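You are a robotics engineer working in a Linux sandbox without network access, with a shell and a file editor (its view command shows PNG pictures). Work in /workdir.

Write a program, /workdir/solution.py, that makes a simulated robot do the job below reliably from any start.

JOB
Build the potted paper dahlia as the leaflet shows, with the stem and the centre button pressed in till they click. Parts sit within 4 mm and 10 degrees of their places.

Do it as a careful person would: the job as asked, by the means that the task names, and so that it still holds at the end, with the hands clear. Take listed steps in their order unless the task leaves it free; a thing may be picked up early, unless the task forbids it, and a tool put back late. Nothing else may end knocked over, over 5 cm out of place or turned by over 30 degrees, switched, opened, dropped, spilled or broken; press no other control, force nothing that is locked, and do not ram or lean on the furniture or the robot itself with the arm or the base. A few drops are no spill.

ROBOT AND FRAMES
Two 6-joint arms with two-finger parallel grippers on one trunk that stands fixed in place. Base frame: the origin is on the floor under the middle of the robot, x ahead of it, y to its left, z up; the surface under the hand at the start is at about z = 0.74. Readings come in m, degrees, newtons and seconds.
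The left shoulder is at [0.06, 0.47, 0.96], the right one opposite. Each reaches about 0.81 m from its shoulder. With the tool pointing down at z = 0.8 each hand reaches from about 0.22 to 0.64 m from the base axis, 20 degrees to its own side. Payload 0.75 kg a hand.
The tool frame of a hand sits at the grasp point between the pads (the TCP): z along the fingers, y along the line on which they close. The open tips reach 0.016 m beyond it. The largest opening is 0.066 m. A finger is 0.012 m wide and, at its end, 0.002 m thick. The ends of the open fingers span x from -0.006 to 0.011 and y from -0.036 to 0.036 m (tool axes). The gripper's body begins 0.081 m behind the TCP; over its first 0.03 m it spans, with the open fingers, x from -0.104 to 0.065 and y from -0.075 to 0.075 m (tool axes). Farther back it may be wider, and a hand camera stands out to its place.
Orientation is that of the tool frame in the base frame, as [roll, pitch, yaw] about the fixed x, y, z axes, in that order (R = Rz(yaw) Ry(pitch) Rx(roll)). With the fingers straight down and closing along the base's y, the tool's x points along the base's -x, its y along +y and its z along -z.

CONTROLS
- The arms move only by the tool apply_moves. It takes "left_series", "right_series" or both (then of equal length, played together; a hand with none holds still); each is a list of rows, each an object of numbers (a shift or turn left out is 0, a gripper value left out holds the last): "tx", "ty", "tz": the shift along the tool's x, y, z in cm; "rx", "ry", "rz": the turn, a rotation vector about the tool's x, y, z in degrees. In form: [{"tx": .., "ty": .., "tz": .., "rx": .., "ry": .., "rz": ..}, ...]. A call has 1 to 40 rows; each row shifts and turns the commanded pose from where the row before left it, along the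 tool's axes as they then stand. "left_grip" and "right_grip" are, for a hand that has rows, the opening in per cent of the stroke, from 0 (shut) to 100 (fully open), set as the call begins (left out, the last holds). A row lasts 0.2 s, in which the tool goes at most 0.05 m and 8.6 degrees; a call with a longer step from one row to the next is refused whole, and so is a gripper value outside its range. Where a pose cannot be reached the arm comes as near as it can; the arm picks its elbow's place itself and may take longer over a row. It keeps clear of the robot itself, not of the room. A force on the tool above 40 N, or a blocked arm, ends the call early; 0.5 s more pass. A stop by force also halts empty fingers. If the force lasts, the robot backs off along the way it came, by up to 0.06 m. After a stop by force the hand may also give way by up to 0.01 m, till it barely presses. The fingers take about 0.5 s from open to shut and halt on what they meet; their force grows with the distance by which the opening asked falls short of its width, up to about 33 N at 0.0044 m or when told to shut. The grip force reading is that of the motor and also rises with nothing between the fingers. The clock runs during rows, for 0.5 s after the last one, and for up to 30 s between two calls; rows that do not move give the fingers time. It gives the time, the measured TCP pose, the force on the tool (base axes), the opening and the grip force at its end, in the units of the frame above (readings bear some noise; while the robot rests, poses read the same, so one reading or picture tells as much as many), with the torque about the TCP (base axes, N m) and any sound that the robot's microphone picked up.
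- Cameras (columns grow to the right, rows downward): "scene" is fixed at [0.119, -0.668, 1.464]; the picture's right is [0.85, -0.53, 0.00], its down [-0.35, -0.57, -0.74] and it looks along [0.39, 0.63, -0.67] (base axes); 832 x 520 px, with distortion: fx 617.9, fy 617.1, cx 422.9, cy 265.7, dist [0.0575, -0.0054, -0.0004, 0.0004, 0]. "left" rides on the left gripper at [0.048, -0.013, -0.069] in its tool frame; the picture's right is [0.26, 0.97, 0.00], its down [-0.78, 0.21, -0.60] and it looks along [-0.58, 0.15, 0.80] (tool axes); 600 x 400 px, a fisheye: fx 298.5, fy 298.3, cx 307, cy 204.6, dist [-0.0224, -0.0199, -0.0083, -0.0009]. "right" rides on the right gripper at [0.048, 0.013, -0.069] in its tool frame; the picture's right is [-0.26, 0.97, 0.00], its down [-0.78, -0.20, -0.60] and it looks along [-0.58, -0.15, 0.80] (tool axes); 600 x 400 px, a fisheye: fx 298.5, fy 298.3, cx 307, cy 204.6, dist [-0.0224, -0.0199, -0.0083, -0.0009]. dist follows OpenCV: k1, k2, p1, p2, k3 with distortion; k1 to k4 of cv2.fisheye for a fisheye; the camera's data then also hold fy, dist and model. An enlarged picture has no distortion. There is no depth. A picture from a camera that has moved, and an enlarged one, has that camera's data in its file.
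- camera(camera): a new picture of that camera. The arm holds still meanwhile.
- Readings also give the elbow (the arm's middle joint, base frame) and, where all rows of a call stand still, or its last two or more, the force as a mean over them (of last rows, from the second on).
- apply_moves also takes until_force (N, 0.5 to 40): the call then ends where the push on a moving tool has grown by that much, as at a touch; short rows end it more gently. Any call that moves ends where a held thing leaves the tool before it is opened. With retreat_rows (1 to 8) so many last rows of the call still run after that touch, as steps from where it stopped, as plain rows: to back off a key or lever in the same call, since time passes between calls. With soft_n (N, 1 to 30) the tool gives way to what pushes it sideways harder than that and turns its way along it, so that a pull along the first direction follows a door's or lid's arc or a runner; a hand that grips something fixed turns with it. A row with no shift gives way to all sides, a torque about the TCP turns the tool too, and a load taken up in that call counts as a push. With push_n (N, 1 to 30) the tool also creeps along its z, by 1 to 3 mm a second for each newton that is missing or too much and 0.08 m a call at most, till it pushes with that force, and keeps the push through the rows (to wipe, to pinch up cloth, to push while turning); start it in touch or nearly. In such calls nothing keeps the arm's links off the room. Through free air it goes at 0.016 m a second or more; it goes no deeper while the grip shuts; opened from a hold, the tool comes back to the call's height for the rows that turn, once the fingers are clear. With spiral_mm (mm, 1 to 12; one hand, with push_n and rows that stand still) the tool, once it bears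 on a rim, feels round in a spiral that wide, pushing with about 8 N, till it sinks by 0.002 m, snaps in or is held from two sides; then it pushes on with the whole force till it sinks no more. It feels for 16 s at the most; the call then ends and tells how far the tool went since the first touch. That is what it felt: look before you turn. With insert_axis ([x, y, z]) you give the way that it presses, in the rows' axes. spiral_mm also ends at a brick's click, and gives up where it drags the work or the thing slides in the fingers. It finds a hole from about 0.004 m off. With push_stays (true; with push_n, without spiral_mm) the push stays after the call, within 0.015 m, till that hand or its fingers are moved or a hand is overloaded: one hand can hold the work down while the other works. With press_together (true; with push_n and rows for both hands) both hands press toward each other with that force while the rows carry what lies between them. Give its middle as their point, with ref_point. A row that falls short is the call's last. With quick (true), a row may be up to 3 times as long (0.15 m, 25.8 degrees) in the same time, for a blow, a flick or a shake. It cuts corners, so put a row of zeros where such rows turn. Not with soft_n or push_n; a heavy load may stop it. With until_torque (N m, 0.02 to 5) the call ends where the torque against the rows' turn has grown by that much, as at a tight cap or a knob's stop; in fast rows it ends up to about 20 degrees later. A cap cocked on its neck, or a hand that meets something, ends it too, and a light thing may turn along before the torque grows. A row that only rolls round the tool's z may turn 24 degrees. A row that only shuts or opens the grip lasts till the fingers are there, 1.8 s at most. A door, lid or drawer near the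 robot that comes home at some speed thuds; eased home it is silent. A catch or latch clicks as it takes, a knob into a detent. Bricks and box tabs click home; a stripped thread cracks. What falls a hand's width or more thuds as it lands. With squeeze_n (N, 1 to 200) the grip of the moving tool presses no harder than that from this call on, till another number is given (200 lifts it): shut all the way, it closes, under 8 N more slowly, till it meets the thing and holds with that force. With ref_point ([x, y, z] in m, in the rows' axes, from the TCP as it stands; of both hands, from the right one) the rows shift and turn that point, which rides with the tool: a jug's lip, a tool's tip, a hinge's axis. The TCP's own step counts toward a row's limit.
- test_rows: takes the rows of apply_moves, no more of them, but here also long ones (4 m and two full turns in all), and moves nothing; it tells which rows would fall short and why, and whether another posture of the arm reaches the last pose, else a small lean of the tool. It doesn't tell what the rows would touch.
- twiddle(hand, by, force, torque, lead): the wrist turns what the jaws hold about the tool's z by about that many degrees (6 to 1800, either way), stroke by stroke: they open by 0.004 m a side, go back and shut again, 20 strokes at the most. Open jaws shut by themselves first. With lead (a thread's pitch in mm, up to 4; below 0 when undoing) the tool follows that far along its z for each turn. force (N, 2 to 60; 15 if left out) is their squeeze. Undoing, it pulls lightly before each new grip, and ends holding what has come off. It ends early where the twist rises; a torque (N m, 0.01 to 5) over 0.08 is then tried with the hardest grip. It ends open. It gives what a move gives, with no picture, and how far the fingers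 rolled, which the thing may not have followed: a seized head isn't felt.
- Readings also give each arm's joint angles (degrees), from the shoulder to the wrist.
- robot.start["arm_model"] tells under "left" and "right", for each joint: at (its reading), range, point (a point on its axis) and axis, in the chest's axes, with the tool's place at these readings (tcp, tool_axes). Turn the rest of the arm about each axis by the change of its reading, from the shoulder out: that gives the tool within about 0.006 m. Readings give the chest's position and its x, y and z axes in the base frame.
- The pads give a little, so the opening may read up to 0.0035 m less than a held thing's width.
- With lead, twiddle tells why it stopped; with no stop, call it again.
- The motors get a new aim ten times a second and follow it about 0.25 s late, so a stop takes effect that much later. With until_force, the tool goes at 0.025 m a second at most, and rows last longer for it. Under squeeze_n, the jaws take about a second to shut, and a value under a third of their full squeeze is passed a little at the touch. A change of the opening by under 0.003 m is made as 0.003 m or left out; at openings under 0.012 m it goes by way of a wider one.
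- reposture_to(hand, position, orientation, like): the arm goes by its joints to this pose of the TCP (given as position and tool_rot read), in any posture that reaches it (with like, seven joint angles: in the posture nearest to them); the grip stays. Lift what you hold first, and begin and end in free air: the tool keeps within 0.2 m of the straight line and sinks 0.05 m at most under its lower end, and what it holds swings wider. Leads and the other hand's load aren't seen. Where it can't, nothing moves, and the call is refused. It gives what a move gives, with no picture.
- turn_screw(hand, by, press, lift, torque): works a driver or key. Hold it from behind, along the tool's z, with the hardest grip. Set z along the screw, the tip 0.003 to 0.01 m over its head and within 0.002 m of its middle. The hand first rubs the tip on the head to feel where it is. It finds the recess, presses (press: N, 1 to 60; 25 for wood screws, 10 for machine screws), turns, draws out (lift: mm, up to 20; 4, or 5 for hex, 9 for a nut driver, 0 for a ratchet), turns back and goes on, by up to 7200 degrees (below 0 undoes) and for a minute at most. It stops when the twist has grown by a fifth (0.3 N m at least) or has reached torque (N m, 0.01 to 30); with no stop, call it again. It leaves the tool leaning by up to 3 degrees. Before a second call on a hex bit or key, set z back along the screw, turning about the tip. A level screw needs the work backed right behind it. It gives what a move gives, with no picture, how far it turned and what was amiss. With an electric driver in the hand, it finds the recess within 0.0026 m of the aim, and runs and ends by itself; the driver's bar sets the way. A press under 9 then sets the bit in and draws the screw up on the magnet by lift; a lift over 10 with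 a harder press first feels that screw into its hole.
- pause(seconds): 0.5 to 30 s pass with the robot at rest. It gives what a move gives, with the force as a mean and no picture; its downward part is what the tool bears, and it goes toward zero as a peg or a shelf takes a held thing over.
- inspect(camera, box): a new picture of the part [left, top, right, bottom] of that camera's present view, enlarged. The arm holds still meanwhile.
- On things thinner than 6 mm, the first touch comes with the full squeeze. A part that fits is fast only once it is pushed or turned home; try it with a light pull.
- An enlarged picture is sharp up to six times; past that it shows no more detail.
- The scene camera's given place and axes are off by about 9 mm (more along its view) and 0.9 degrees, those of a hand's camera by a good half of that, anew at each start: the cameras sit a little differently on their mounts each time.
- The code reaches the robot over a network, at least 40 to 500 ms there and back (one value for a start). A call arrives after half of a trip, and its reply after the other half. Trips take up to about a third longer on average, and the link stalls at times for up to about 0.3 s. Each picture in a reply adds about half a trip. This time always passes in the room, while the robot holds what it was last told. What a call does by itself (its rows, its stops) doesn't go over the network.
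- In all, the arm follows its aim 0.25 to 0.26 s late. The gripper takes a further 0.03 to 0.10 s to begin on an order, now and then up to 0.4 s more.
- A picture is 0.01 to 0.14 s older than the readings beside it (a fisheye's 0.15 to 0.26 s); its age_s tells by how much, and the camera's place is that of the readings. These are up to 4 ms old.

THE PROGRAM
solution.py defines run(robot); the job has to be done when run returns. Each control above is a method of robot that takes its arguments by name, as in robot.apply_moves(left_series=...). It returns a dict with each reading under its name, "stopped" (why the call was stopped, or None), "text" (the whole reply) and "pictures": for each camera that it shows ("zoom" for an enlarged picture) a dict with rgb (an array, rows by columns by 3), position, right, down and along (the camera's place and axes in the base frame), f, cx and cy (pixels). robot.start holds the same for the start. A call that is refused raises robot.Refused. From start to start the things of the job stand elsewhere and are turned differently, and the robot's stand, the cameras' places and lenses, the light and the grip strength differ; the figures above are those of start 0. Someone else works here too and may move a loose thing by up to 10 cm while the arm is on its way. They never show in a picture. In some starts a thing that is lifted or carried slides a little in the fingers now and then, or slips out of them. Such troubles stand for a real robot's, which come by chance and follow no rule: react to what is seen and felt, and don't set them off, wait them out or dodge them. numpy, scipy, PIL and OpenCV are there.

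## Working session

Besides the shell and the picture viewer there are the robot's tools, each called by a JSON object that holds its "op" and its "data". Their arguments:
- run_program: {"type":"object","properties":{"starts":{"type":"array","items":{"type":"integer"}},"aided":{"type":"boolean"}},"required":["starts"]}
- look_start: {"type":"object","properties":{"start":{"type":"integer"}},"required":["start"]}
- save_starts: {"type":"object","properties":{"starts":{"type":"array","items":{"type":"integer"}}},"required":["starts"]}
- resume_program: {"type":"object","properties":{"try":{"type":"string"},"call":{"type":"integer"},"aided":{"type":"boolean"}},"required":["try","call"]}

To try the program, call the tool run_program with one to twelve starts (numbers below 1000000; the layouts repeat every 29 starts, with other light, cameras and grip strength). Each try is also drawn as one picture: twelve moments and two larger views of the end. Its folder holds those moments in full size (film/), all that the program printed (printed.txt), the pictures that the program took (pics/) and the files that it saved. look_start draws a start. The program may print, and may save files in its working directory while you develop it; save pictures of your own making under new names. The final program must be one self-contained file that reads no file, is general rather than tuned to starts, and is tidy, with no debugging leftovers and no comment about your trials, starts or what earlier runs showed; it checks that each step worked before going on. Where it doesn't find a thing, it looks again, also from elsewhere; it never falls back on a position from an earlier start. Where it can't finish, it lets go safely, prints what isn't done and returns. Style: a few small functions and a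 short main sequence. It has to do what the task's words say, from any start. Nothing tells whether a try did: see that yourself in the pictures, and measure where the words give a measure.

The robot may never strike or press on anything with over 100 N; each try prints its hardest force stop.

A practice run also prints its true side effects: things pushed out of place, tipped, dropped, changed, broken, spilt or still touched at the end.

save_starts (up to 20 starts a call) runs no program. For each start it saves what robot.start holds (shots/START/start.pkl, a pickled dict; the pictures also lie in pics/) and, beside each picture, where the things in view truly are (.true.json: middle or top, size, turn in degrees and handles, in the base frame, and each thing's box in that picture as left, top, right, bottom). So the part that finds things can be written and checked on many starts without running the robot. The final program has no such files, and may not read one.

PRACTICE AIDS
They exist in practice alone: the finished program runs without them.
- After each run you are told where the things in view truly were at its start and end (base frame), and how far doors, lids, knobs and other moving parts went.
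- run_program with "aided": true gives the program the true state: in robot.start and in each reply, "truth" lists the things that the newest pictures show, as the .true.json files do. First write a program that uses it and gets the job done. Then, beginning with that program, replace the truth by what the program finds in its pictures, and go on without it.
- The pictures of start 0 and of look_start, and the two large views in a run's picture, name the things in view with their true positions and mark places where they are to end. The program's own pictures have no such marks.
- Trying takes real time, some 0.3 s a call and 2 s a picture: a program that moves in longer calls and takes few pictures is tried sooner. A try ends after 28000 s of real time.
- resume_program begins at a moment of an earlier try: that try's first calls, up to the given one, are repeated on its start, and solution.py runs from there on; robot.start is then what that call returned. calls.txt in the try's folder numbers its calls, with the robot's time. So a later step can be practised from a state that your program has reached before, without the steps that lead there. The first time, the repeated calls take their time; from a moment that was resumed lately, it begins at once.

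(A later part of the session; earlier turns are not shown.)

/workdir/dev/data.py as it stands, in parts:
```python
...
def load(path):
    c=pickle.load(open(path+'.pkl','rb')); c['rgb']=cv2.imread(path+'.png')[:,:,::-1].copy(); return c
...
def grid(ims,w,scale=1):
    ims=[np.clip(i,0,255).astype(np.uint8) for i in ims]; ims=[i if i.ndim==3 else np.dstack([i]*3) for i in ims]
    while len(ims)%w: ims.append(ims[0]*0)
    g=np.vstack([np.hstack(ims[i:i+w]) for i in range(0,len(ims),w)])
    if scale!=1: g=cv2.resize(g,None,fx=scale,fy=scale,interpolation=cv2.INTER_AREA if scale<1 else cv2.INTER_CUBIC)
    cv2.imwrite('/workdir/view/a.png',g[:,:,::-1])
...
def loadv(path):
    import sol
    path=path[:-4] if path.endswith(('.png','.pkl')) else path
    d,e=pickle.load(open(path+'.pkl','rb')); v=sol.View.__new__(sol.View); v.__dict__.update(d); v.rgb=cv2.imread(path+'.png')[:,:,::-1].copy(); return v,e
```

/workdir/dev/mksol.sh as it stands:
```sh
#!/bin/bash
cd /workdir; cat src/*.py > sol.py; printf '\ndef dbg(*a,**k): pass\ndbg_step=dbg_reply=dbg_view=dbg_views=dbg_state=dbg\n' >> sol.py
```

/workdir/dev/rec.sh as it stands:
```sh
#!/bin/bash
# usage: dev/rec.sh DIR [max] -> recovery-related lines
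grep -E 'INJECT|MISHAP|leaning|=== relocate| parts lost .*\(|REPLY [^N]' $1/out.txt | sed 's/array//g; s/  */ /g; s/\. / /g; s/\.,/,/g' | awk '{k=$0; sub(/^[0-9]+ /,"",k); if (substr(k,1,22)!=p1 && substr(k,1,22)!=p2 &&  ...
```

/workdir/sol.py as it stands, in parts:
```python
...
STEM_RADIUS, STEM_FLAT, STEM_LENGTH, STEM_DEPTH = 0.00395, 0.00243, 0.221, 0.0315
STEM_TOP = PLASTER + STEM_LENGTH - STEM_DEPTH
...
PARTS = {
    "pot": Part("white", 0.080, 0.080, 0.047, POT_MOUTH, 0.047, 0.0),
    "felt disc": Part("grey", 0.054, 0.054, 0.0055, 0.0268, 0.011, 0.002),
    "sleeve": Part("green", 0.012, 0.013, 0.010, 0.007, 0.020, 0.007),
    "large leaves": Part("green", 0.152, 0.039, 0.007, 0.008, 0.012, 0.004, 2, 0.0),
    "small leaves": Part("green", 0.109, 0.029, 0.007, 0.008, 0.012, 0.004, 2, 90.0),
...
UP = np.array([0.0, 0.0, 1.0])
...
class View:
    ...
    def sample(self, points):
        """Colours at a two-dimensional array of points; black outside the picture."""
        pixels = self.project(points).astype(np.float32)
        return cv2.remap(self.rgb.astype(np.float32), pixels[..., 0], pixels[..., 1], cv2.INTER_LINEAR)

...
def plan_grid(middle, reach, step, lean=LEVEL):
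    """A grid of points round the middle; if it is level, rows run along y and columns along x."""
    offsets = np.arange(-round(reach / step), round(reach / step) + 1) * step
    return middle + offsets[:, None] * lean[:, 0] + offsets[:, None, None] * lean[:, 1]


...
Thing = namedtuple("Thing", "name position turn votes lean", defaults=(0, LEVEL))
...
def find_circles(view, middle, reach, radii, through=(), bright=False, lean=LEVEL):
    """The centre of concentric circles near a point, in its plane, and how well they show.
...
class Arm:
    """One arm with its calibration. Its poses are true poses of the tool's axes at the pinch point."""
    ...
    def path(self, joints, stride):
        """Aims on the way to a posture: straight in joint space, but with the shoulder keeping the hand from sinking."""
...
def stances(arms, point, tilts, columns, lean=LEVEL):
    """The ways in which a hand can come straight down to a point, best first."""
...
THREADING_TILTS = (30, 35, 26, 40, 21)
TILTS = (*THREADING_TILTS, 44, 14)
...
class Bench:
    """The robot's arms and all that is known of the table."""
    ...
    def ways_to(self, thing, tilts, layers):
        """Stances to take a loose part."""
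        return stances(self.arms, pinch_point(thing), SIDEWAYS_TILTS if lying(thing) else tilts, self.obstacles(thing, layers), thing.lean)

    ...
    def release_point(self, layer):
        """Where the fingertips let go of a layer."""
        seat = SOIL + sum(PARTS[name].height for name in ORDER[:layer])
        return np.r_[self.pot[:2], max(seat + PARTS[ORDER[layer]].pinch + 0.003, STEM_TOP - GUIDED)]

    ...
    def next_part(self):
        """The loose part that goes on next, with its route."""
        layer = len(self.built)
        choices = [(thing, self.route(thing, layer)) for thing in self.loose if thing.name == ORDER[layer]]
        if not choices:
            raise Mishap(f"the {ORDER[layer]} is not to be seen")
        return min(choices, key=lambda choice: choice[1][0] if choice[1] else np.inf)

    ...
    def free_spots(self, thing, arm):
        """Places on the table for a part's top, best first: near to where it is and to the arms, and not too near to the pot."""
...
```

View /workdir/view/leaflet.png

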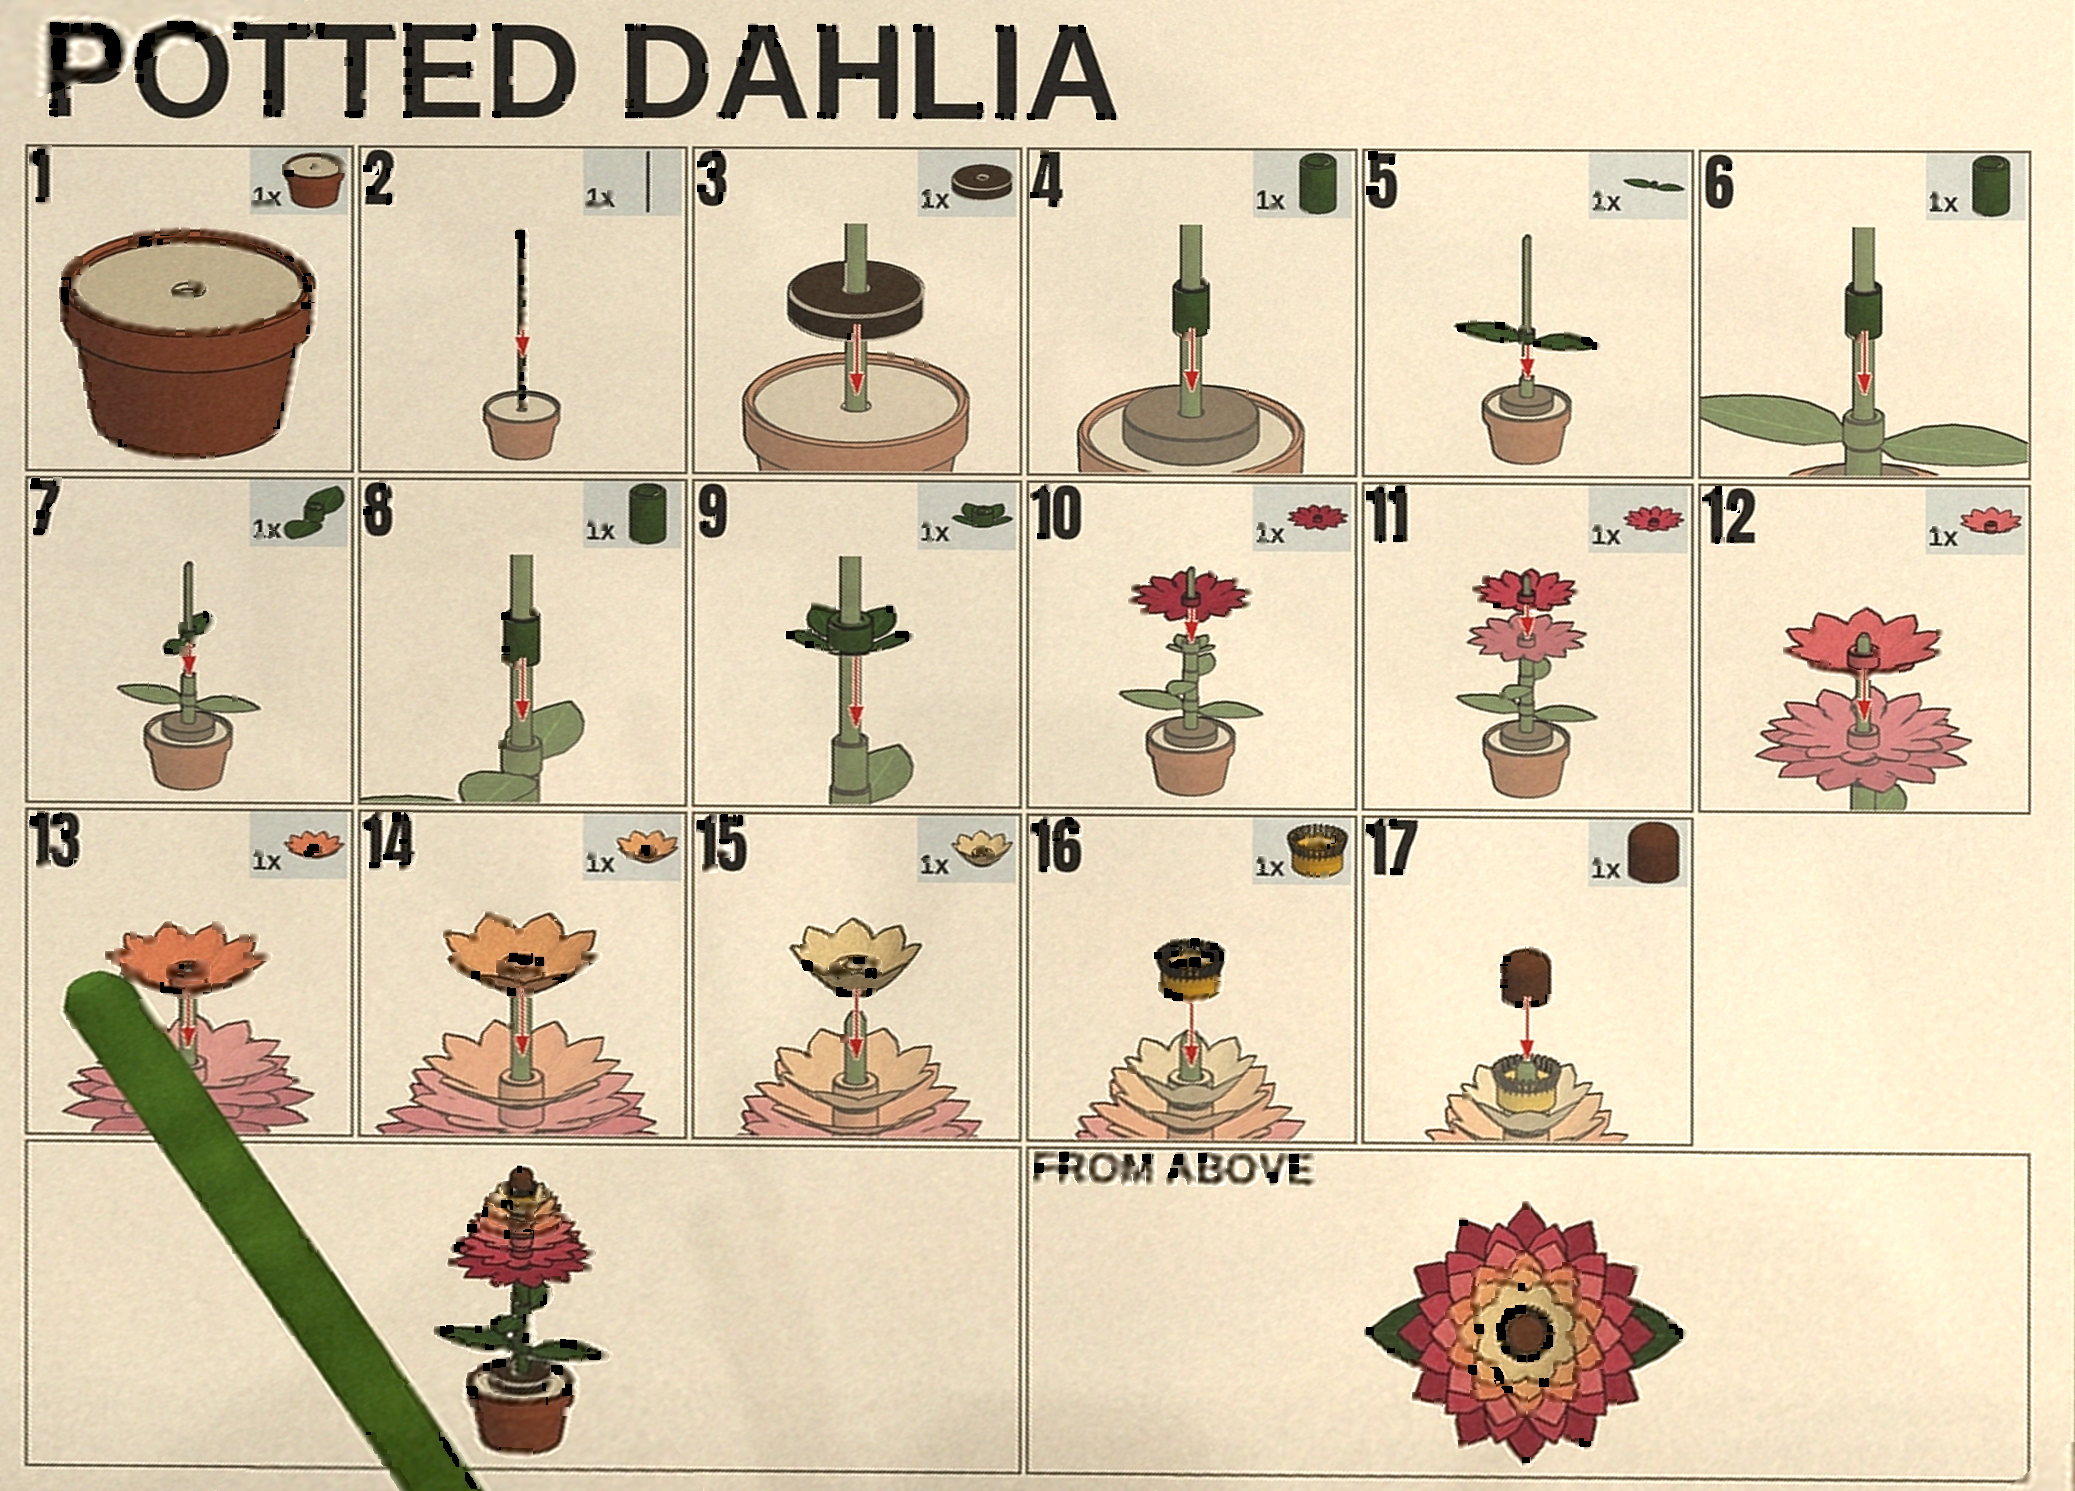

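```bash
cd /workdir && cat runs/026_start5/printed.txt | tail -30 | cut -c1-250
```

```text
The dahlia is built.
```

```bash
cd /workdir && for d in runs/032_start7 runs/032_start13; do echo == $d; grep -v '^   ' $d/out.txt | sed 's/shows/s/; s/through/thr/; s/  */ /g' | cut -c1-170 | grep -B7 -A3 'does not show' | head -24; done; dev/rec.sh runs/032_start7 40 | tail -14
```

```text
== runs/032_start7
583 gripped 0.015 [-0.53 -1.44 -0.3 ]
588 035_hold s 2.213 thr 1.641 moved [ 0.8 -1.1 0.04] at [ 7.58 0.27 -5.26] T TRUE large [626 357 782] yaw 95.0 tilt 1
588 036_petals turn -83.04 off -2 T TRUE large [626 357 782] yaw 95.0 tilt 1
598 turn -122.5 240 0.04235
613 037_hold s 2.15 thr 1.73 moved [ 0.04 -0.01 -0.1 ] at [ 7.56 0.27 -5.16] T TRUE large [392 151 994] yaw 60.0 tilt 1
623 entry [ 0.92 -1.55 3.08]
628 038_in s 0.592 T TRUE large [392 154 971] yaw 55.0 tilt 4
628 MISHAP the stem does not show in the bore
783 survey [0.4 0.16 0.79] [0.64 0.22 0.74] 
783 leaning large leaves [636.37 359.1 750.82] [-2.13 6.71 0. ] 0.879 1.126 0.7296 7
783 side [331.58 124.08 747. ] [10.91 12.15] 102.6 13
== runs/032_start13
2245 gripped 0.0174 [ 1.42 -0.18 1. ]
2249 164_hold s 1.923 thr 1.182 moved [ 1.18 -1.04 -0.19] at [ 5.34 0.03 -3.78] T TRUE dark [ 569 -191 779] yaw -15.0 tilt 1
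2249 165_petals turn -13.98 off -0.7292 T TRUE dark [ 570 -191 779] yaw -15.0 tilt 1
2257 turn -29.63 330 0.1787
2270 166_hold s 1.969 thr 0.9026 moved [-0. -0.01 0.04] at [ 5.36 0.04 -3.82] T TRUE dark [477 75 993] yaw -30.0 tilt 0
2278 entry [-0.09 -1.3 2.83]
2282 167_in s 0.6824 T TRUE dark [479 76 983] yaw -30.0 tilt 2
2282 MISHAP the stem does not show in the bore
2408 survey [0.48 0.08 0.79] [0.61 0.13 0.74] 
2408 leaning dark pink ring [ 570.67 -189.67 748.94] [0.33 4.06 0. ] 1.433 1.704 1.165 12
2408 parts lost [] built 8 []
628 MISHAP the stem does not show in the bore
783 leaning large leaves [636.37 359.1 750.82] [-2.13 6.71 0 ] 0.879 1.126 0.7296 7
783 === relocate sleeve right 36.42 30 0.0125 [0.31 0 0.76] 103 30
1127 INJECT sleeve [ 448.31 185.55 1027.78] from pot 56
1129 MISHAP of an injected drop
1423 INJECT small leaves [ 443.42 46.12 1024.84] from pot 116
1541 leaning small leaves [445.18 44.44 750.97] [4.02 1.78 0 ] 1.09 1.34 0.8464 17
1541 === relocate small leaves right 82.18 30 0.0125 [0.31 0.03 0.75] 146.2 30
1794 MISHAP there is no way to the sleeve
```

```bash
cd /workdir && cat dev/data.py dev/t31.py dev/t32.py dev/ed.py
```

```text
import sys,json,pickle,glob
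sys.path.insert(0,'/workdir')
import cv2,numpy as np
def load(path):
    c=pickle.load(open(path+'.pkl','rb')); c['rgb']=cv2.imread(path+'.png')[:,:,::-1].copy(); return c
def truth(s):
    d={}
    for cam in ('scene','left','right'):
        for t in json.load(open(f'/workdir/shots/{s}/pics/000_{cam}.true.json'))['things']: d[(t['name'],tuple(t['centre']))]=t
    return list(d.values())
def grid(ims,w,scale=1):
    ims=[np.clip(i,0,255).astype(np.uint8) for i in ims]; ims=[i if i.ndim==3 else np.dstack([i]*3) for i in ims]
    while len(ims)%w: ims.append(ims[0]*0)
    g=np.vstack([np.hstack(ims[i:i+w]) for i in range(0,len(ims),w)])
    if scale!=1: g=cv2.resize(g,None,fx=scale,fy=scale,interpolation=cv2.INTER_AREA if scale<1 else cv2.INTER_CUBIC)
    cv2.imwrite('/workdir/view/a.png',g[:,:,::-1])
NAME={'weighted clay pot':'pot','felt soil disc':'felt disc','stem sleeve':'sleeve','large leaf pair':'large leaves','small leaf pair':'small leaves','star calyx':'calyx','crimson petal ring':'crimson ring','dark pink petal ring':'dark pink ring','rose pink petal ring':'rose pink ring','coral petal ring':'coral ring','peach petal ring':'peach ring','cream petal ring':'cream ring','stamen ring':'stamen ring','flower stem':'stem'}
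def survey(run,s,N=9):
    import sol
    class R: start=pickle.load(open(f'/workdir/shots/{s}/start.pkl','rb'))
    arms=[sol.Arm(R,h) for h in sol.SIDE]; shots=[]
    for a in arms:
        for n in range(N):
            c=load(f'/workdir/runs/{run}_start{s}/{a.hand}_{n}'); shots.append((a,c))
    return arms,shots
def plot(series,w=640,h=150,label=''):
    im=np.full((h,w,3),255,np.uint8); lo=min(np.min(s) for s in series); hi=max(np.max(s) for s in series)+1e-9
    Y=lambda v:(h-8-(np.asarray(v)-lo)/(hi-lo)*(h-16)).astype(int)
    if lo<0<hi: cv2.line(im,(0,int(Y(0))),(w,int(Y(0))),(200,200,200))
    for s,c in zip(series,[(0,0,200),(220,0,0),(0,150,0),(200,150,0)]):
        p=np.c_[np.linspace(4,w-4,len(s)).astype(int),Y(s)].astype(np.int32); cv2.polylines(im,[p],False,c,1,cv2.LINE_AA)
        for q in p: cv2.circle(im,tuple(map(int,q)),1,c,-1)
    cv2.putText(im,'%s %.2f..%.2f'%(label,lo,hi),(4,12),0,0.4,(0,0,0)); im[-1]=0; im[:,-1]=0; return im
def loadv(path):
    import sol
    path=path[:-4] if path.endswith(('.png','.pkl')) else path
    d,e=pickle.load(open(path+'.pkl','rb')); v=sol.View.__new__(sol.View); v.__dict__.update(d); v.rgb=cv2.imread(path+'.png')[:,:,::-1].copy(); return v,e
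# offline: find_parts + better_place on a saved survey.  usage: RUN:surveyindex:built:handled
import sys,time; sys.path.insert(0,'/workdir/dev'); from data import *
import sol; from sol import *
sol.dbg=lambda *a:print('   ',*[('%.2f'%x if isinstance(x,(float,np.floating)) else x) for x in a]) if a[0]!='side' else None
np.set_printoptions(precision=0,suppress=True,linewidth=200)
for arg in sys.argv[1:]:
    d,k,built,handled=arg.split(':'); k=int(k); built=int(built); print(arg); t0=time.time()
    fs=sorted(glob.glob(f'runs/{d}/v/*survey.pkl')); k%=len(fs)//18
    class R: start=pickle.load(open('shots/0/start.pkl','rb'))
    b=Bench.__new__(Bench); b.arms=[Arm(R,h) for h in SIDE]
    first=[loadv(p)[0] for p in fs[:18]]; b.views=[loadv(p)[0] for p in fs[18*k:18*k+18]]
    b.leaflet,b.table=leaflet_columns(first),table_outline(first)
    b.holder=np.r_[find_upright_stem(first,np.array([0.5,0.05]),0.4,TABLE+np.array([.07,.12,.17,.21]))[1,:2],TABLE]
    l=[l for l in open(f'runs/{d}/out.txt') if ' survey [' in l][k]; b.pot=np.array([float(x) for x in l.split('[')[1].split(']')[0].split()])
    b.planted=built>=0; b.built=ORDER[:max(built,0)]; b.handled=[n for n in PARTS if n.startswith(handled)][0]; b.offered=False; b.clicked=True; b.turn=90
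    things=[t for t in gather([s for v in b.views for s in sightings(v)]) if t.votes>2]
    if b.planted: b.pot=np.r_[find_upright_stem(b.views,b.pot,0.16,[max(b.stack,STEM_TOP-0.06)+0.004,STEM_TOP-0.004])[1,:2],PLASTER]
    else: b.pot=[t.position for t in things if t.name=='pot'][0]
    sts=sorted(glob.glob(f'runs/{d}/state_{max(built,1)}.pkl'))
    if sts: b.turn=pickle.load(open(sts[0],'rb'))[0]['turn']
    b.find_parts(things); print('    pot',b.pot*1000,'%.0fs'%(time.time()-t0))
    for t in filter(askew,b.loose):
        for u,w in [(u,b.ways_to(u,TILTS,b.layers)) for u in (both_ends(t) if lying(t) else [t])]+([(t,b.ways_to_shift(t))] if lying(t) else []):
            t0=time.time(); p=b.better_place(u,w)
            print('    plan',u.name,len(w),b.way_out(u,b.layers)*1000,p and (p[0].arm.hand,round(p[0].strain,1),round(p[0].azimuth),p[0].tilt,'>',round(p[1].strain,1),round(p[1].azimuth),p[1].tilt,p[2].position*1000),'%.0fs'%(time.time()-t0))
import sys,time; sys.path.insert(0,'/workdir/dev'); from data import *
import sol; from sol import *
def plan(d,k,p,reach,n=2):
    vs=[loadv(x)[0] for x in sorted(glob.glob(f'runs/{d}/v/*survey.pkl'))[18*k:18*k+18]]; p=np.array(p)
    near=sorted(looking_down(vs,p),key=lambda v:apart(v.eye,p)); g=plan_grid(p,reach,reach/130)
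    return [v.sample(g) for v in (near[0],near[len(near)//2])[:n]]
def pic(f): return cv2.resize(cv2.imread(f)[:,:,::-1],(261,261),interpolation=cv2.INTER_AREA)
if __name__=='__main__':
    grid([pic('runs/029_start1/v/221_hover.png'),*plan('029_start1',2,(.365,.046,.75),.04,1),pic('runs/029_start7/v/027_hold.png'),*plan('029_start9',1,(.558,-.235,.747),.04,1),pic('runs/029_start7/v/026_hover.png'),pic('runs/029_start1/v/042_seated.png')],3)
def sub(p,*pairs):
    s=open(p).read()
    for a,b in pairs:
        assert s.count(a)==1,(p,a,s.count(a))
        s=s.replace(a,b)
    open(p,'w').write(s)
def between(p,a,b,new):
    s=open(p).read(); i=s.index(a); j=s.index(b,i) if b else len(s); open(p,'w').write(s[:i]+new+s[j:])
```

```bash
cd /workdir && python - <<'E'
import sys; sys.path.insert(0,'dev'); from t32 import *
grid([pic(f) for f in ['runs/032_start7/v/037_hold.png','runs/032_start7/v/038_in.png','runs/032_start13/v/166_hold.png','runs/032_start13/v/167_in.png']],4)
E
awk '$1>612 && $1<629' runs/032_start7/steps.txt; echo;  awk '$1>2269 && $1<2283' runs/032_start13/steps.txt; grep -h ' entry' runs/0{26,29,32}_start*/out.txt | sed 's/.*\[//; s/\]//' | awk '{printf "%.1f ", $3}'; grep -h '_in shows' runs/0{26,29,32}_start*/out.txt | awk '{printf "%.2f ", $4}'
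```

```text
613.0 l 991.3 [-0.27 -1.1   0.06] [-0.28 -0.16  0.12] [0.5, -0.7, 2.3] 0.015
615.1 l 988.4 [ 0.14 -1.86  0.17] [-0.2  -0.17  0.04] [1.2, -1.0, 1.8] 0.015
616.3 l 986.4 [-0.42 -0.51 -1.46] [-0.06  0.01 -0.04] [-0.2, -0.6, 1.1] 0.015
617.4 l 984.7 [-0.73 -0.05 -0.97] [-0.06  0.01 -0.05] [1.3, -0.8, 2.3] 0.015
618.7 l 982.4 [-0.34 -0.34  0.47] [-0.17 -0.06 -0.11] [0.8, -0.9, 1.6] 0.015
619.9 l 980.0 [-0.28 -1.06  1.13] [-0.29 -0.12 -0.18] [0.8, -1.2, 2.4] 0.015
621.0 l 978.2 [ 0.12 -0.82  1.92] [-0.31 -0.21 -0.19] [0.3, -0.2, 3.8] 0.015
622.2 l 976.5 [ 0.74 -1.05  2.71] [-0.39 -0.5  -0.32] [0.8, -0.2, 6.0] 0.0146
623.4 l 974.4 [ 0.92 -1.55  3.08] [-0.55 -0.75 -0.5 ] [0.7, -2.7, 8.7] 0.0153
624.6 l 974.4 [ 1.03 -1.79  2.87] [-0.58 -0.85 -0.5 ] [1.1, -3.1, 9.6] 0.0153
626.0 l 972.4 [ 1.23 -1.43  4.85] [-0.82 -1.09 -0.61] [0.7, -2.3, 10.0] 0.0153
627.1 l 970.7 [ 2.18 -1.64  6.58] [-1.02 -1.44 -0.39] [-0.2, -1.6, 12.6] 0.0153
628.3 l 968.4 [ 2.48 -1.73  8.89] [-1.5  -1.92 -0.62] [-0.4, -1.4, 16.3] 0.0153

2269.7 r 991.2 [-0.24  0.2  -2.71] [-0.38  0.47  0.33] [7.2, 8.5, 2.2] 0.0174
2271.2 r 986.4 [-0.1  -0.12 -2.02] [-0.37  0.47  0.32] [7.1, 9.1, 0.8] 0.0174
2272.2 r 984.7 [ 0.09 -0.42 -0.12] [-0.37  0.47  0.32] [5.1, 5.6, 0.3] 0.0174
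2273.2 r 983.0 [ 0.19 -0.82 -1.13] [-0.37  0.47  0.22] [6.8, 8.8, 2.1] 0.0174
2274.1 r 982.1 [-0.23 -1.05 -1.3 ] [-0.46  0.52  0.22] [7.2, 8.5, 0.4] 0.0174
2275.1 r 978.6 [-0.23 -1.45 -2.9 ] [-0.5   0.45  0.14] [7.1, 9.2, 2.0] 0.0174
2276.0 r 976.9 [-0.23 -1.45 -1.  ] [-0.5   0.45  0.15] [-1.1, -0.6, -1.8] 0.0174
2276.9 r 975.2 [-0.32 -1.55  1.3 ] [-0.5   0.45  0.15] [2.7, 2.2, -0.6] 0.0174
2277.9 r 974.1 [-0.09 -1.3   2.83] [-0.32  0.36  0.14] [1.3, 1.4, -0.3] 0.0174
2278.8 r 974.7 [-0.01 -1.02  3.03] [-0.37  0.47  0.11] [-4.8, -5.0, -1.7] 0.0174
2279.8 r 973.0 [ 0.25 -0.97  5.95] [-0.23  0.31  0.14] [-3.0, -3.1, -1.0] 0.0174
2280.8 r 971.3 [ 1.36 -0.08  8.7 ] [0.08 0.05 0.07] [-1.4, -2.0, 0.1] 0.0174
2281.8 r 970.1 [2.18 0.81 8.22] [ 0.39 -0.21 -0.11] [3.3, 3.6, 6.9] 0.0174
-0.8 -1.4 0.5 5.8 -2.3 2.8 1.8 -0.5 2.9 -1.0 5.8 5.4 -0.0 2.5 1.8 -0.1 3.5 -0.4 0.2 1.1 1.7 -0.4 0.4 0.8 -1.4 -0.7 -0.2 0.6 1.9 1.4 1.4 0.1 -0.3 0.3 0.2 0.0 1.4 -1.1 0.4 -0.1 10.3 -0.8 0.3 0.8 0.8 -0.3 1.3 -0.3 3.9 0.8 0.9 -0.9 5.8 5.8 1.4 -0.5 -2.3 -0.6 0.1 0.2 0.8 -0.7 -0.1 0.4 0.8 -0.2 0.2 -0.1 2.1 -1.0 -0.1 -0.3 0.7 -0.3 -0.1 0.6 9.1 -0.1 1.4 -0.0 0.5 10.7 1.5 3.6 2.2 0.7 -0.3 -1.3 0.1 -1.8 2.4 -1.1 1.4 0.2 1.2 1.3 -0.2 -1.1 5.4 -0.8 14.1 2.4 1.7 5.0 2.3 1.3 -1.1 3.1 -1.9 -0.6 3.3 -1.5 -0.5 0.9 0.5 0.5 1.8 0.1 7.7 0.4 5.9 -0.7 2.8 0.1 -0.1 3.4 -1.7 -1.8 2.9 1.1 2.8 0.2 0.2 -0.1 2.1 -1.1 -1.1 5.3 1.8 -2.5 4.9 -1.9 -1.2 2.3 -1.7 -1.0 2.3 2.5 2.5 2.1 0.0 5.0 -0.3 0.8 -0.8 -0.5 -1.2 0.4 3.1 4.3 0.5 -1.6 0.5 1.49 1.50 1.49 1.50 1.49 1.50 1.49 1.49 1.49 1.49 1.49 1.49 1.49 1.49 1.49 1.48 1.50 1.49 1.50 1.49 1.48 1.49 1.49 1.49 1.49 1.49 1.49 1.49 1.48 1.49 1.49 1.49 1.50 1.49 1.49 1.49 1.49 1.49 1.49 1.49 1.48 1.50 1.46 1.49 1.49 1.48 1.50 1.49 1.49 1.49 1.49 1.49 1.49 1.30 1.49 1.49 1.49 1.49 1.48 1.49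 1.50 1.49 1.49 1.49 1.49 1.49 1.49 1.50 1.50 1.49 1.49 1.49 1.50 1.49 1.50 1.48 1.47 1.48 1.09 1.49 1.49 1.49 1.49 1.50 1.50 1.49 1.49 1.45 1.49 1.49 1.50 1.49 1.49 1.50 1.49 1.49 1.49 1.49 0.68 1.34 1.49 1.49 1.49 1.49 1.49 1.49 0.83 1.49 1.48 1.49 1.49 1.48 1.49 1.49 1.49 1.48 1.49 0.83 1.49 1.48 0.59 1.49 1.49 1.47 
```

View /workdir/view/a.png

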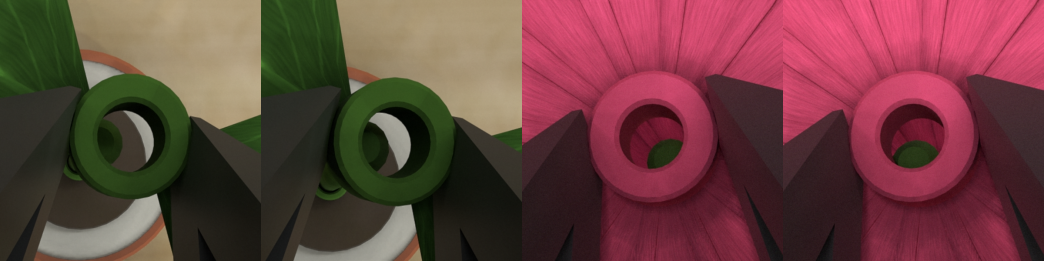

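```bash
cd /workdir && dev/mksol.sh; cat > dev/t38.py <<'E'
import sys,re; sys.path.insert(0,'/workdir/dev'); from data import *
import sol; from sol import *
def cases(dirs):
    for d in dirs:
        L=[l for l in open(d+'/out.txt') if not l.startswith('   ')]; name=None; stem=None
        for i,l in enumerate(L):
            m=re.search(r'=== thread (.*?) (left|right)',l)
            if m: name=m[1]
            m=re.search(r' (\d+_top) ',l)
            if m: stem=pickle.load(open(f'{d}/v/{m[1]}.pkl','rb'))[1]['found']
            m=re.search(r' (\d+_hold) ',l)
            nxt=[x for x in L[i+1:i+3] if 'REPLY' not in x]
            if m and nxt and ' entry ' in nxt[0] and name!='button':
                yield d,m[1],name,stem,np.array([float(x) for x in nxt[0].split('[')[1].split(']')[0].split()])
if __name__=='__main__':
    out=[]
    for d,f,name,stem,entry in cases(sorted(glob.glob('runs/029_start*')+glob.glob('runs/032_start*'))):
        v,e=loadv(f'{d}/v/{f}'); part=PARTS[name]; top=e['top']; foot=e['foot'] if e['through']>1.25 else top-(part.height-.0006)*UP
        guess=np.r_[stem[:2],STEM_TOP]
        a,sa=find_circles(v,guess,0.005,(STEM_FLAT,STEM_RADIUS),[top-0.0006*UP,foot])
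        b,sb=find_circles(v,guess,0.005,(STEM_FLAT,),[top-0.0006*UP,foot],bright=True)
        out.append((d,f,name,guess,a,sa,b,sb,entry))
    pickle.dump(out,open('dev/t38.pkl','wb'))
    for d,f,name,g,a,sa,b,sb,en in out[::2]: print(d[5:].replace('_start','/'),f[:3],name[:5],((a-g)[:2]*1000).round(1),'%.2f'%sa,((b-g)[:2]*1000).round(1),'%.2f'%sb,en[2])
E
python dev/t38.py | sed 's/  */ /g' | paste - - | column -t -s $'\t'
```

```text
bash: column: command not found
```

```bash
cd /workdir && cat > dev/t39.py <<'E'
import sys,re; sys.path.insert(0,'/workdir/dev'); from data import *
import sol; from sol import *
out=pickle.load(open('dev/t38.pkl','rb'))
d=np.array([np.linalg.norm((o[4]-o[6])[:2])*1000 for o in out]); sa=np.array([o[5] for o in out]); sb=np.array([o[7] for o in out])
offa=np.array([np.linalg.norm((o[4]-o[3])[:2])*1000 for o in out]); en=np.array([o[8][2] for o in out])
print(len(out),'agree<0.4',(d<.4).sum(), 'sa pct',np.percentile(sa,[5,25,50,75]).round(2),'sb',np.percentile(sb,[5,25,50,75]).round(2))
print('off of agreeing',np.percentile(offa[d<.4],[25,50,75,90,100]).round(1))
print('entry>2.7:',[(round(a,1),round(x,1),e) for a,x,e in zip(offa,d,en) if e>2.7])
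print('off>2:',[(round(a,1),round(x,1),e) for a,x,e in zip(offa,d,en) if a>2])
ims=[]
sel=[o for o,x in zip(out,d) if x>=.4][:16]+[o for o,x in zip(out,d) if x<.4][::14][:8]
for dd,f,name,g,a,sa,b,sb,e in sel:
    v,_=loadv(f'{dd}/v/{f}'); G=plan_grid(g,0.008,0.0001); im=np.clip(v.sample(G)*1.6,0,255).astype(np.uint8).copy()
    P=lambda p:tuple(int(round(x)) for x in (p-G[0,0])[:2]/0.0001)
    cv2.circle(im,P(a),39,(255,255,0),1); cv2.circle(im,P(b),24,(0,255,255),1); cv2.drawMarker(im,P(g),(255,255,255),0,8)
    cv2.putText(im,'%.2f %.2f e%.1f'%(sa,sb,e[2]),(2,12),0,0.4,(255,255,255)); ims.append(im)
grid(ims,8)
E
python dev/t39.py | sed 's/np.float64//g; s/[()]//g'
```

```text
95 agree<0.4 7 sa pct [0.36 0.64 0.76 0.88] sb [0.29 0.35 0.41 0.53]
off of agreeing [0.1 0.4 0.8 1.1 1.1]
entry>2.7: [0.9, 0.4, 5.82, 0.5, 0.4, 5.79, 0.0, 0.5, 3.61, 0.5, 0.5, 5.05, 1.0, 0.2, 3.11, 1.0, 0.7, 3.34, 0.5, 4.8, 5.88, 0.2, 1.6, 2.83, 0.2, 1.3, 3.4, 0.3, 4.6, 2.94, 0.5, 1.7, 2.83, 0.5, 5.9, 5.29, 0.2, 0.9, 4.94, 0.3, 0.5, 4.98, 0.3, 4.9, 3.08, 0.3, 4.7, 4.32]
off>2: [6.7, 5.2, -1.76, 6.9, 8.6, 0.25]
```

View /workdir/view/a.png

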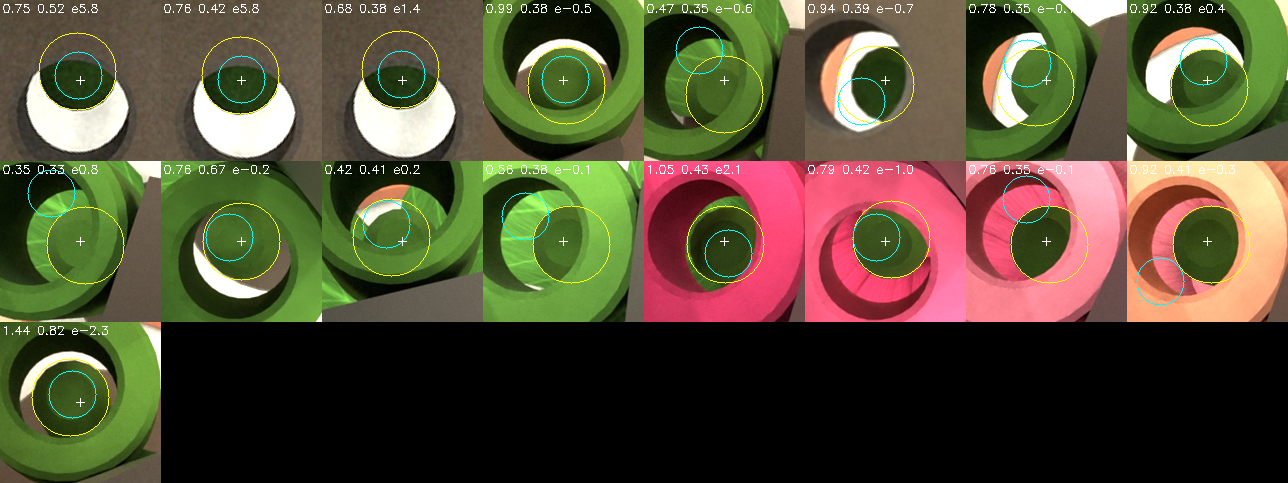

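```bash
cd /workdir && cat > dev/t40.py <<'E'
import sys,re,glob,numpy as np
rows=[]
for d in sys.argv[1:]:
    S=[]
    for l in open(d+'/steps.txt'):
        p=l.replace('[',' ').replace(']',' ').replace(',',' ').split(); S.append([float(p[0]),*map(float,p[2:6])])
    S=np.array(S); name=None
    for l in open(d+'/out.txt'):
        m=re.search(r'=== thread (.*?) (left|right)',l)
        if m: name=m[1]
        m=re.search(r'^(\d+) entry \[(.*)\]',l)
        if m and name:
            e=[float(x) for x in m[2].split()]; i=np.argmin(abs(S[:,0]-int(m[1]))+10*abs(S[:,4]-e[2])); z=S[i,1]+6
            w=S[i-7:i+1]; act=w[:,1]+w[:,4]-z; k=np.argmax(act<0) if (act<0).any() else len(w)-1
            rows.append((name[:4],np.hypot(*w[max(k-1,0),2:4]),e[2]))
lat=np.array([r[1] for r in rows]); en=np.array([r[2] for r in rows])
for a,b in ((0,.5),(.5,1),(1,1.5),(1.5,9)):
    s=(lat>=a)&(lat<b); print(a,b,s.sum(),'fail',(en[s]>3.3).sum())
print([(r[0],round(r[1],1),r[2]) for r in rows if r[2]>3.3])
E
python dev/t40.py runs/026_start* runs/029_start* runs/032_start* | sed 's/np.float64//g; s/[()]//g'
```

```text
0 0.5 52 fail 2
0.5 1 65 fail 6
1 1.5 19 fail 3
1.5 9 9 fail 6
['larg', 1.6, 5.8, 'dark', 0.3, 5.83, 'dark', 1.1, 5.42, 'slee', 0.6, 3.54, 'caly', 0.9, 3.88, 'felt', 1.8, 5.82, 'felt', 1.5, 5.79, 'felt', 0.8, 3.61, 'butt', 0.5, 5.42, 'slee', 1.8, 5.05, 'crim', 1.0, 3.34, 'felt', 1.7, 5.88, 'smal', 1.0, 3.4, 'felt', 0.1, 5.29, 'larg', 1.8, 4.94, 'crea', 1.0, 4.98, 'larg', 0.5, 4.32]
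```

```bash
cd /workdir && cat > dev/t41.py <<'E'
import sys,time; sys.path.insert(0,'/workdir/dev'); from data import *
import sol; from sol import *
np.set_printoptions(precision=0,suppress=True,linewidth=200)
def bench(path):
    d,arms,_=pickle.load(open(path,'rb')); b=Bench.__new__(Bench); b.__dict__.update(d); b.loose=[Thing(*t) for t in d['loose']]; b.arms=[]
    for a in arms:
        arm=Arm.__new__(Arm); arm.__dict__.update(a); b.arms.append(arm)
    return b
if __name__=='__main__':
    b=bench(sys.argv[1]); print(b.pot*1000,b.holder*1000,b.turn,[(t.name,t.position[:2]*1000) for t in b.loose])
    t,r=b.next_part(); print(t.name,t.position*1000,r)
    w=b.ways_to(t,TILTS,b.layers); print([(x.arm.hand,round(x.strain,1),round(x.azimuth),x.tilt) for x in w[:5]])
    print([(x.arm.hand,round(x.strain,1),round(x.azimuth),x.tilt) for x in stances(b.arms,b.release_point(len(b.built)),THREADING_TILTS,b.leaflet)[:3]])
    for arm in b.arms: print(arm.hand,[s[:2]*1000 for s in b.free_spots(t,arm)[:6]])
E
python dev/t41.py runs/032_start7/state_5.pkl | sed 's/array//g'; grep -v '^   ' runs/032_start7/out.txt | awk '$1>1780' | cut -c1-150 | head -20
```

```text
[400. 156. 787.] [638. 223. 740.] 62.5 [('cream ring', ([418., 267.])), ('button', ([287., 226.])), ('peach ring', ([639., 121.])), ('coral ring', ([484., 411.])), ('rose pink ring', ([376., -48.])), ('stamen ring', ([482., 193.])), ('dark pink ring', ([588., -99.])), ('sleeve', ([448., 182.])), ('calyx', ([331., 313.])), ('crimson ring', ([352., 442.]))]
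sleeve [448. 182. 760.] None
[]
[('left', np.float64(0.0), -14, 30), ('left', np.float64(0.0), -72, 30), ('left', np.float64(0.0), -17, 30)]
left [([560., 250.]), ([560., 275.]), ([535., 300.]), ([485., 325.]), ([510., 325.]), ([535., 275.])]
right [([310.,   0.]), ([310.,  25.]), ([335.,  25.]), ([310.,  50.]), ([335.,  50.]), ([410.,  25.])]
1785 release True -0.06677 [ 0.37  0.42 -0.5 ]
1794 MISHAP there is no way to the sleeve
1899 survey [0.4  0.15 0.79] [0.64 0.22 0.74] 
1899 side [449.02 181.81 747.  ] [12.02 13.47] 87.2 13
1899 parts lost [] built 5 []
1899 MISHAP there is no way to the sleeve
2017 survey [0.4  0.16 0.79] [0.64 0.22 0.74] 
2017 side [448.87 181.75 747.  ] [12.3 13.6] 51.41 13
2017 parts lost [] built 5 []
2017 MISHAP there is no way to the sleeve
2136 survey [0.4  0.16 0.79] [0.64 0.22 0.74] 
2136 side [449.3  181.75 747.  ] [11.64 13.98] 85.01 13
2136 parts lost [] built 5 []
2136 MISHAP there is no way to the sleeve
2253 survey [0.4  0.16 0.79] [0.64 0.22 0.74] 
2253 side [449.03 181.89 747.  ] [11.76 13.63] 89.5 13
2253 parts lost [] built 5 []
2253 MISHAP there is no way to the sleeve
2372 survey [0.4  0.15 0.79] [0.64 0.22 0.74] 
2372 side [448.78 181.69 747.  ] [11.99 13.58] 80.23 13
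```

```bash
cd /workdir && grep -E -A2 '_in shows (0\.83|0\.82|1\.0|1\.[23])' runs/0{29,32}_start*/out.txt | sed 's/  */ /g' | cut -c6-150; python - <<'E'
import sys,re,glob; sys.path.insert(0,'dev'); from t32 import *
fs=[]
for d in glob.glob('runs/029_start*')+glob.glob('runs/032_start*'):
    for l in open(d+'/out.txt'):
        m=re.search(r'(\d+_in) shows (\S+)',l)
        if m and .7<float(m[2])<1.4: fs.append(f'{d}/v/{m[1]}.png'); print(fs[-1],m[2])
grid([pic(f) for f in fs],5)
E
```

```text
029_start3/out.txt:1686 152_in shows 1.301 T TRUE crimson [436 72 982] yaw -95.0 tilt 4
029_start3/out.txt-1696 release True -0.5562 [-0.95 -0.48 0.32]
029_start3/out.txt-1703 === thread dark pink ring right -8.161 30 47.29 30 0.2375 0.8811

032_start1/out.txt:457 035_in shows 1.092 T TRUE sleeve [459 22 974] yaw -42.0 tilt 7
032_start1/out.txt-464 release True 0 [-0.75 -0.46 -0.25]
032_start1/out.txt-471 === thread large leaves left 7.665 30 -18.84 30 0.0875 0.0125

032_start13/out.txt:2506 192_in shows 1.345 T TRUE dark [477 75 981] yaw -50.0 tilt 2
032_start13/out.txt-2516 release True 0.2065 [ 0.39 -0.74 -0.35]
032_start13/out.txt-2524 === thread rose pink ring left -83.46 40 -93.58 40 1.014 0.9417

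032_start15/out.txt:590 044_in shows 0.8335 T TRUE large [495 75 975] yaw -107.0 tilt 18
032_start15/out.txt-591 release True -0.1974 [ 3.57 -3.79 65.91]
032_start15/out.txt-592 REPLY None thud

032_start15/out.txt:3200 285_in shows 0.8276 T TRUE stamen [495 75 975] yaw 99.0 tilt 19
032_start15/out.txt-3204 release True 0 [-0.9 0.42 -0.25]
032_start15/out.txt-3210 === thread button left -113.2 30 -70.83 30 0.35 0.0125
runs/029_start3/v/152_in.png 1.301
runs/032_start15/v/044_in.png 0.8335
runs/032_start15/v/285_in.png 0.8276
runs/032_start13/v/192_in.png 1.345
runs/032_start1/v/035_in.png 1.092
```

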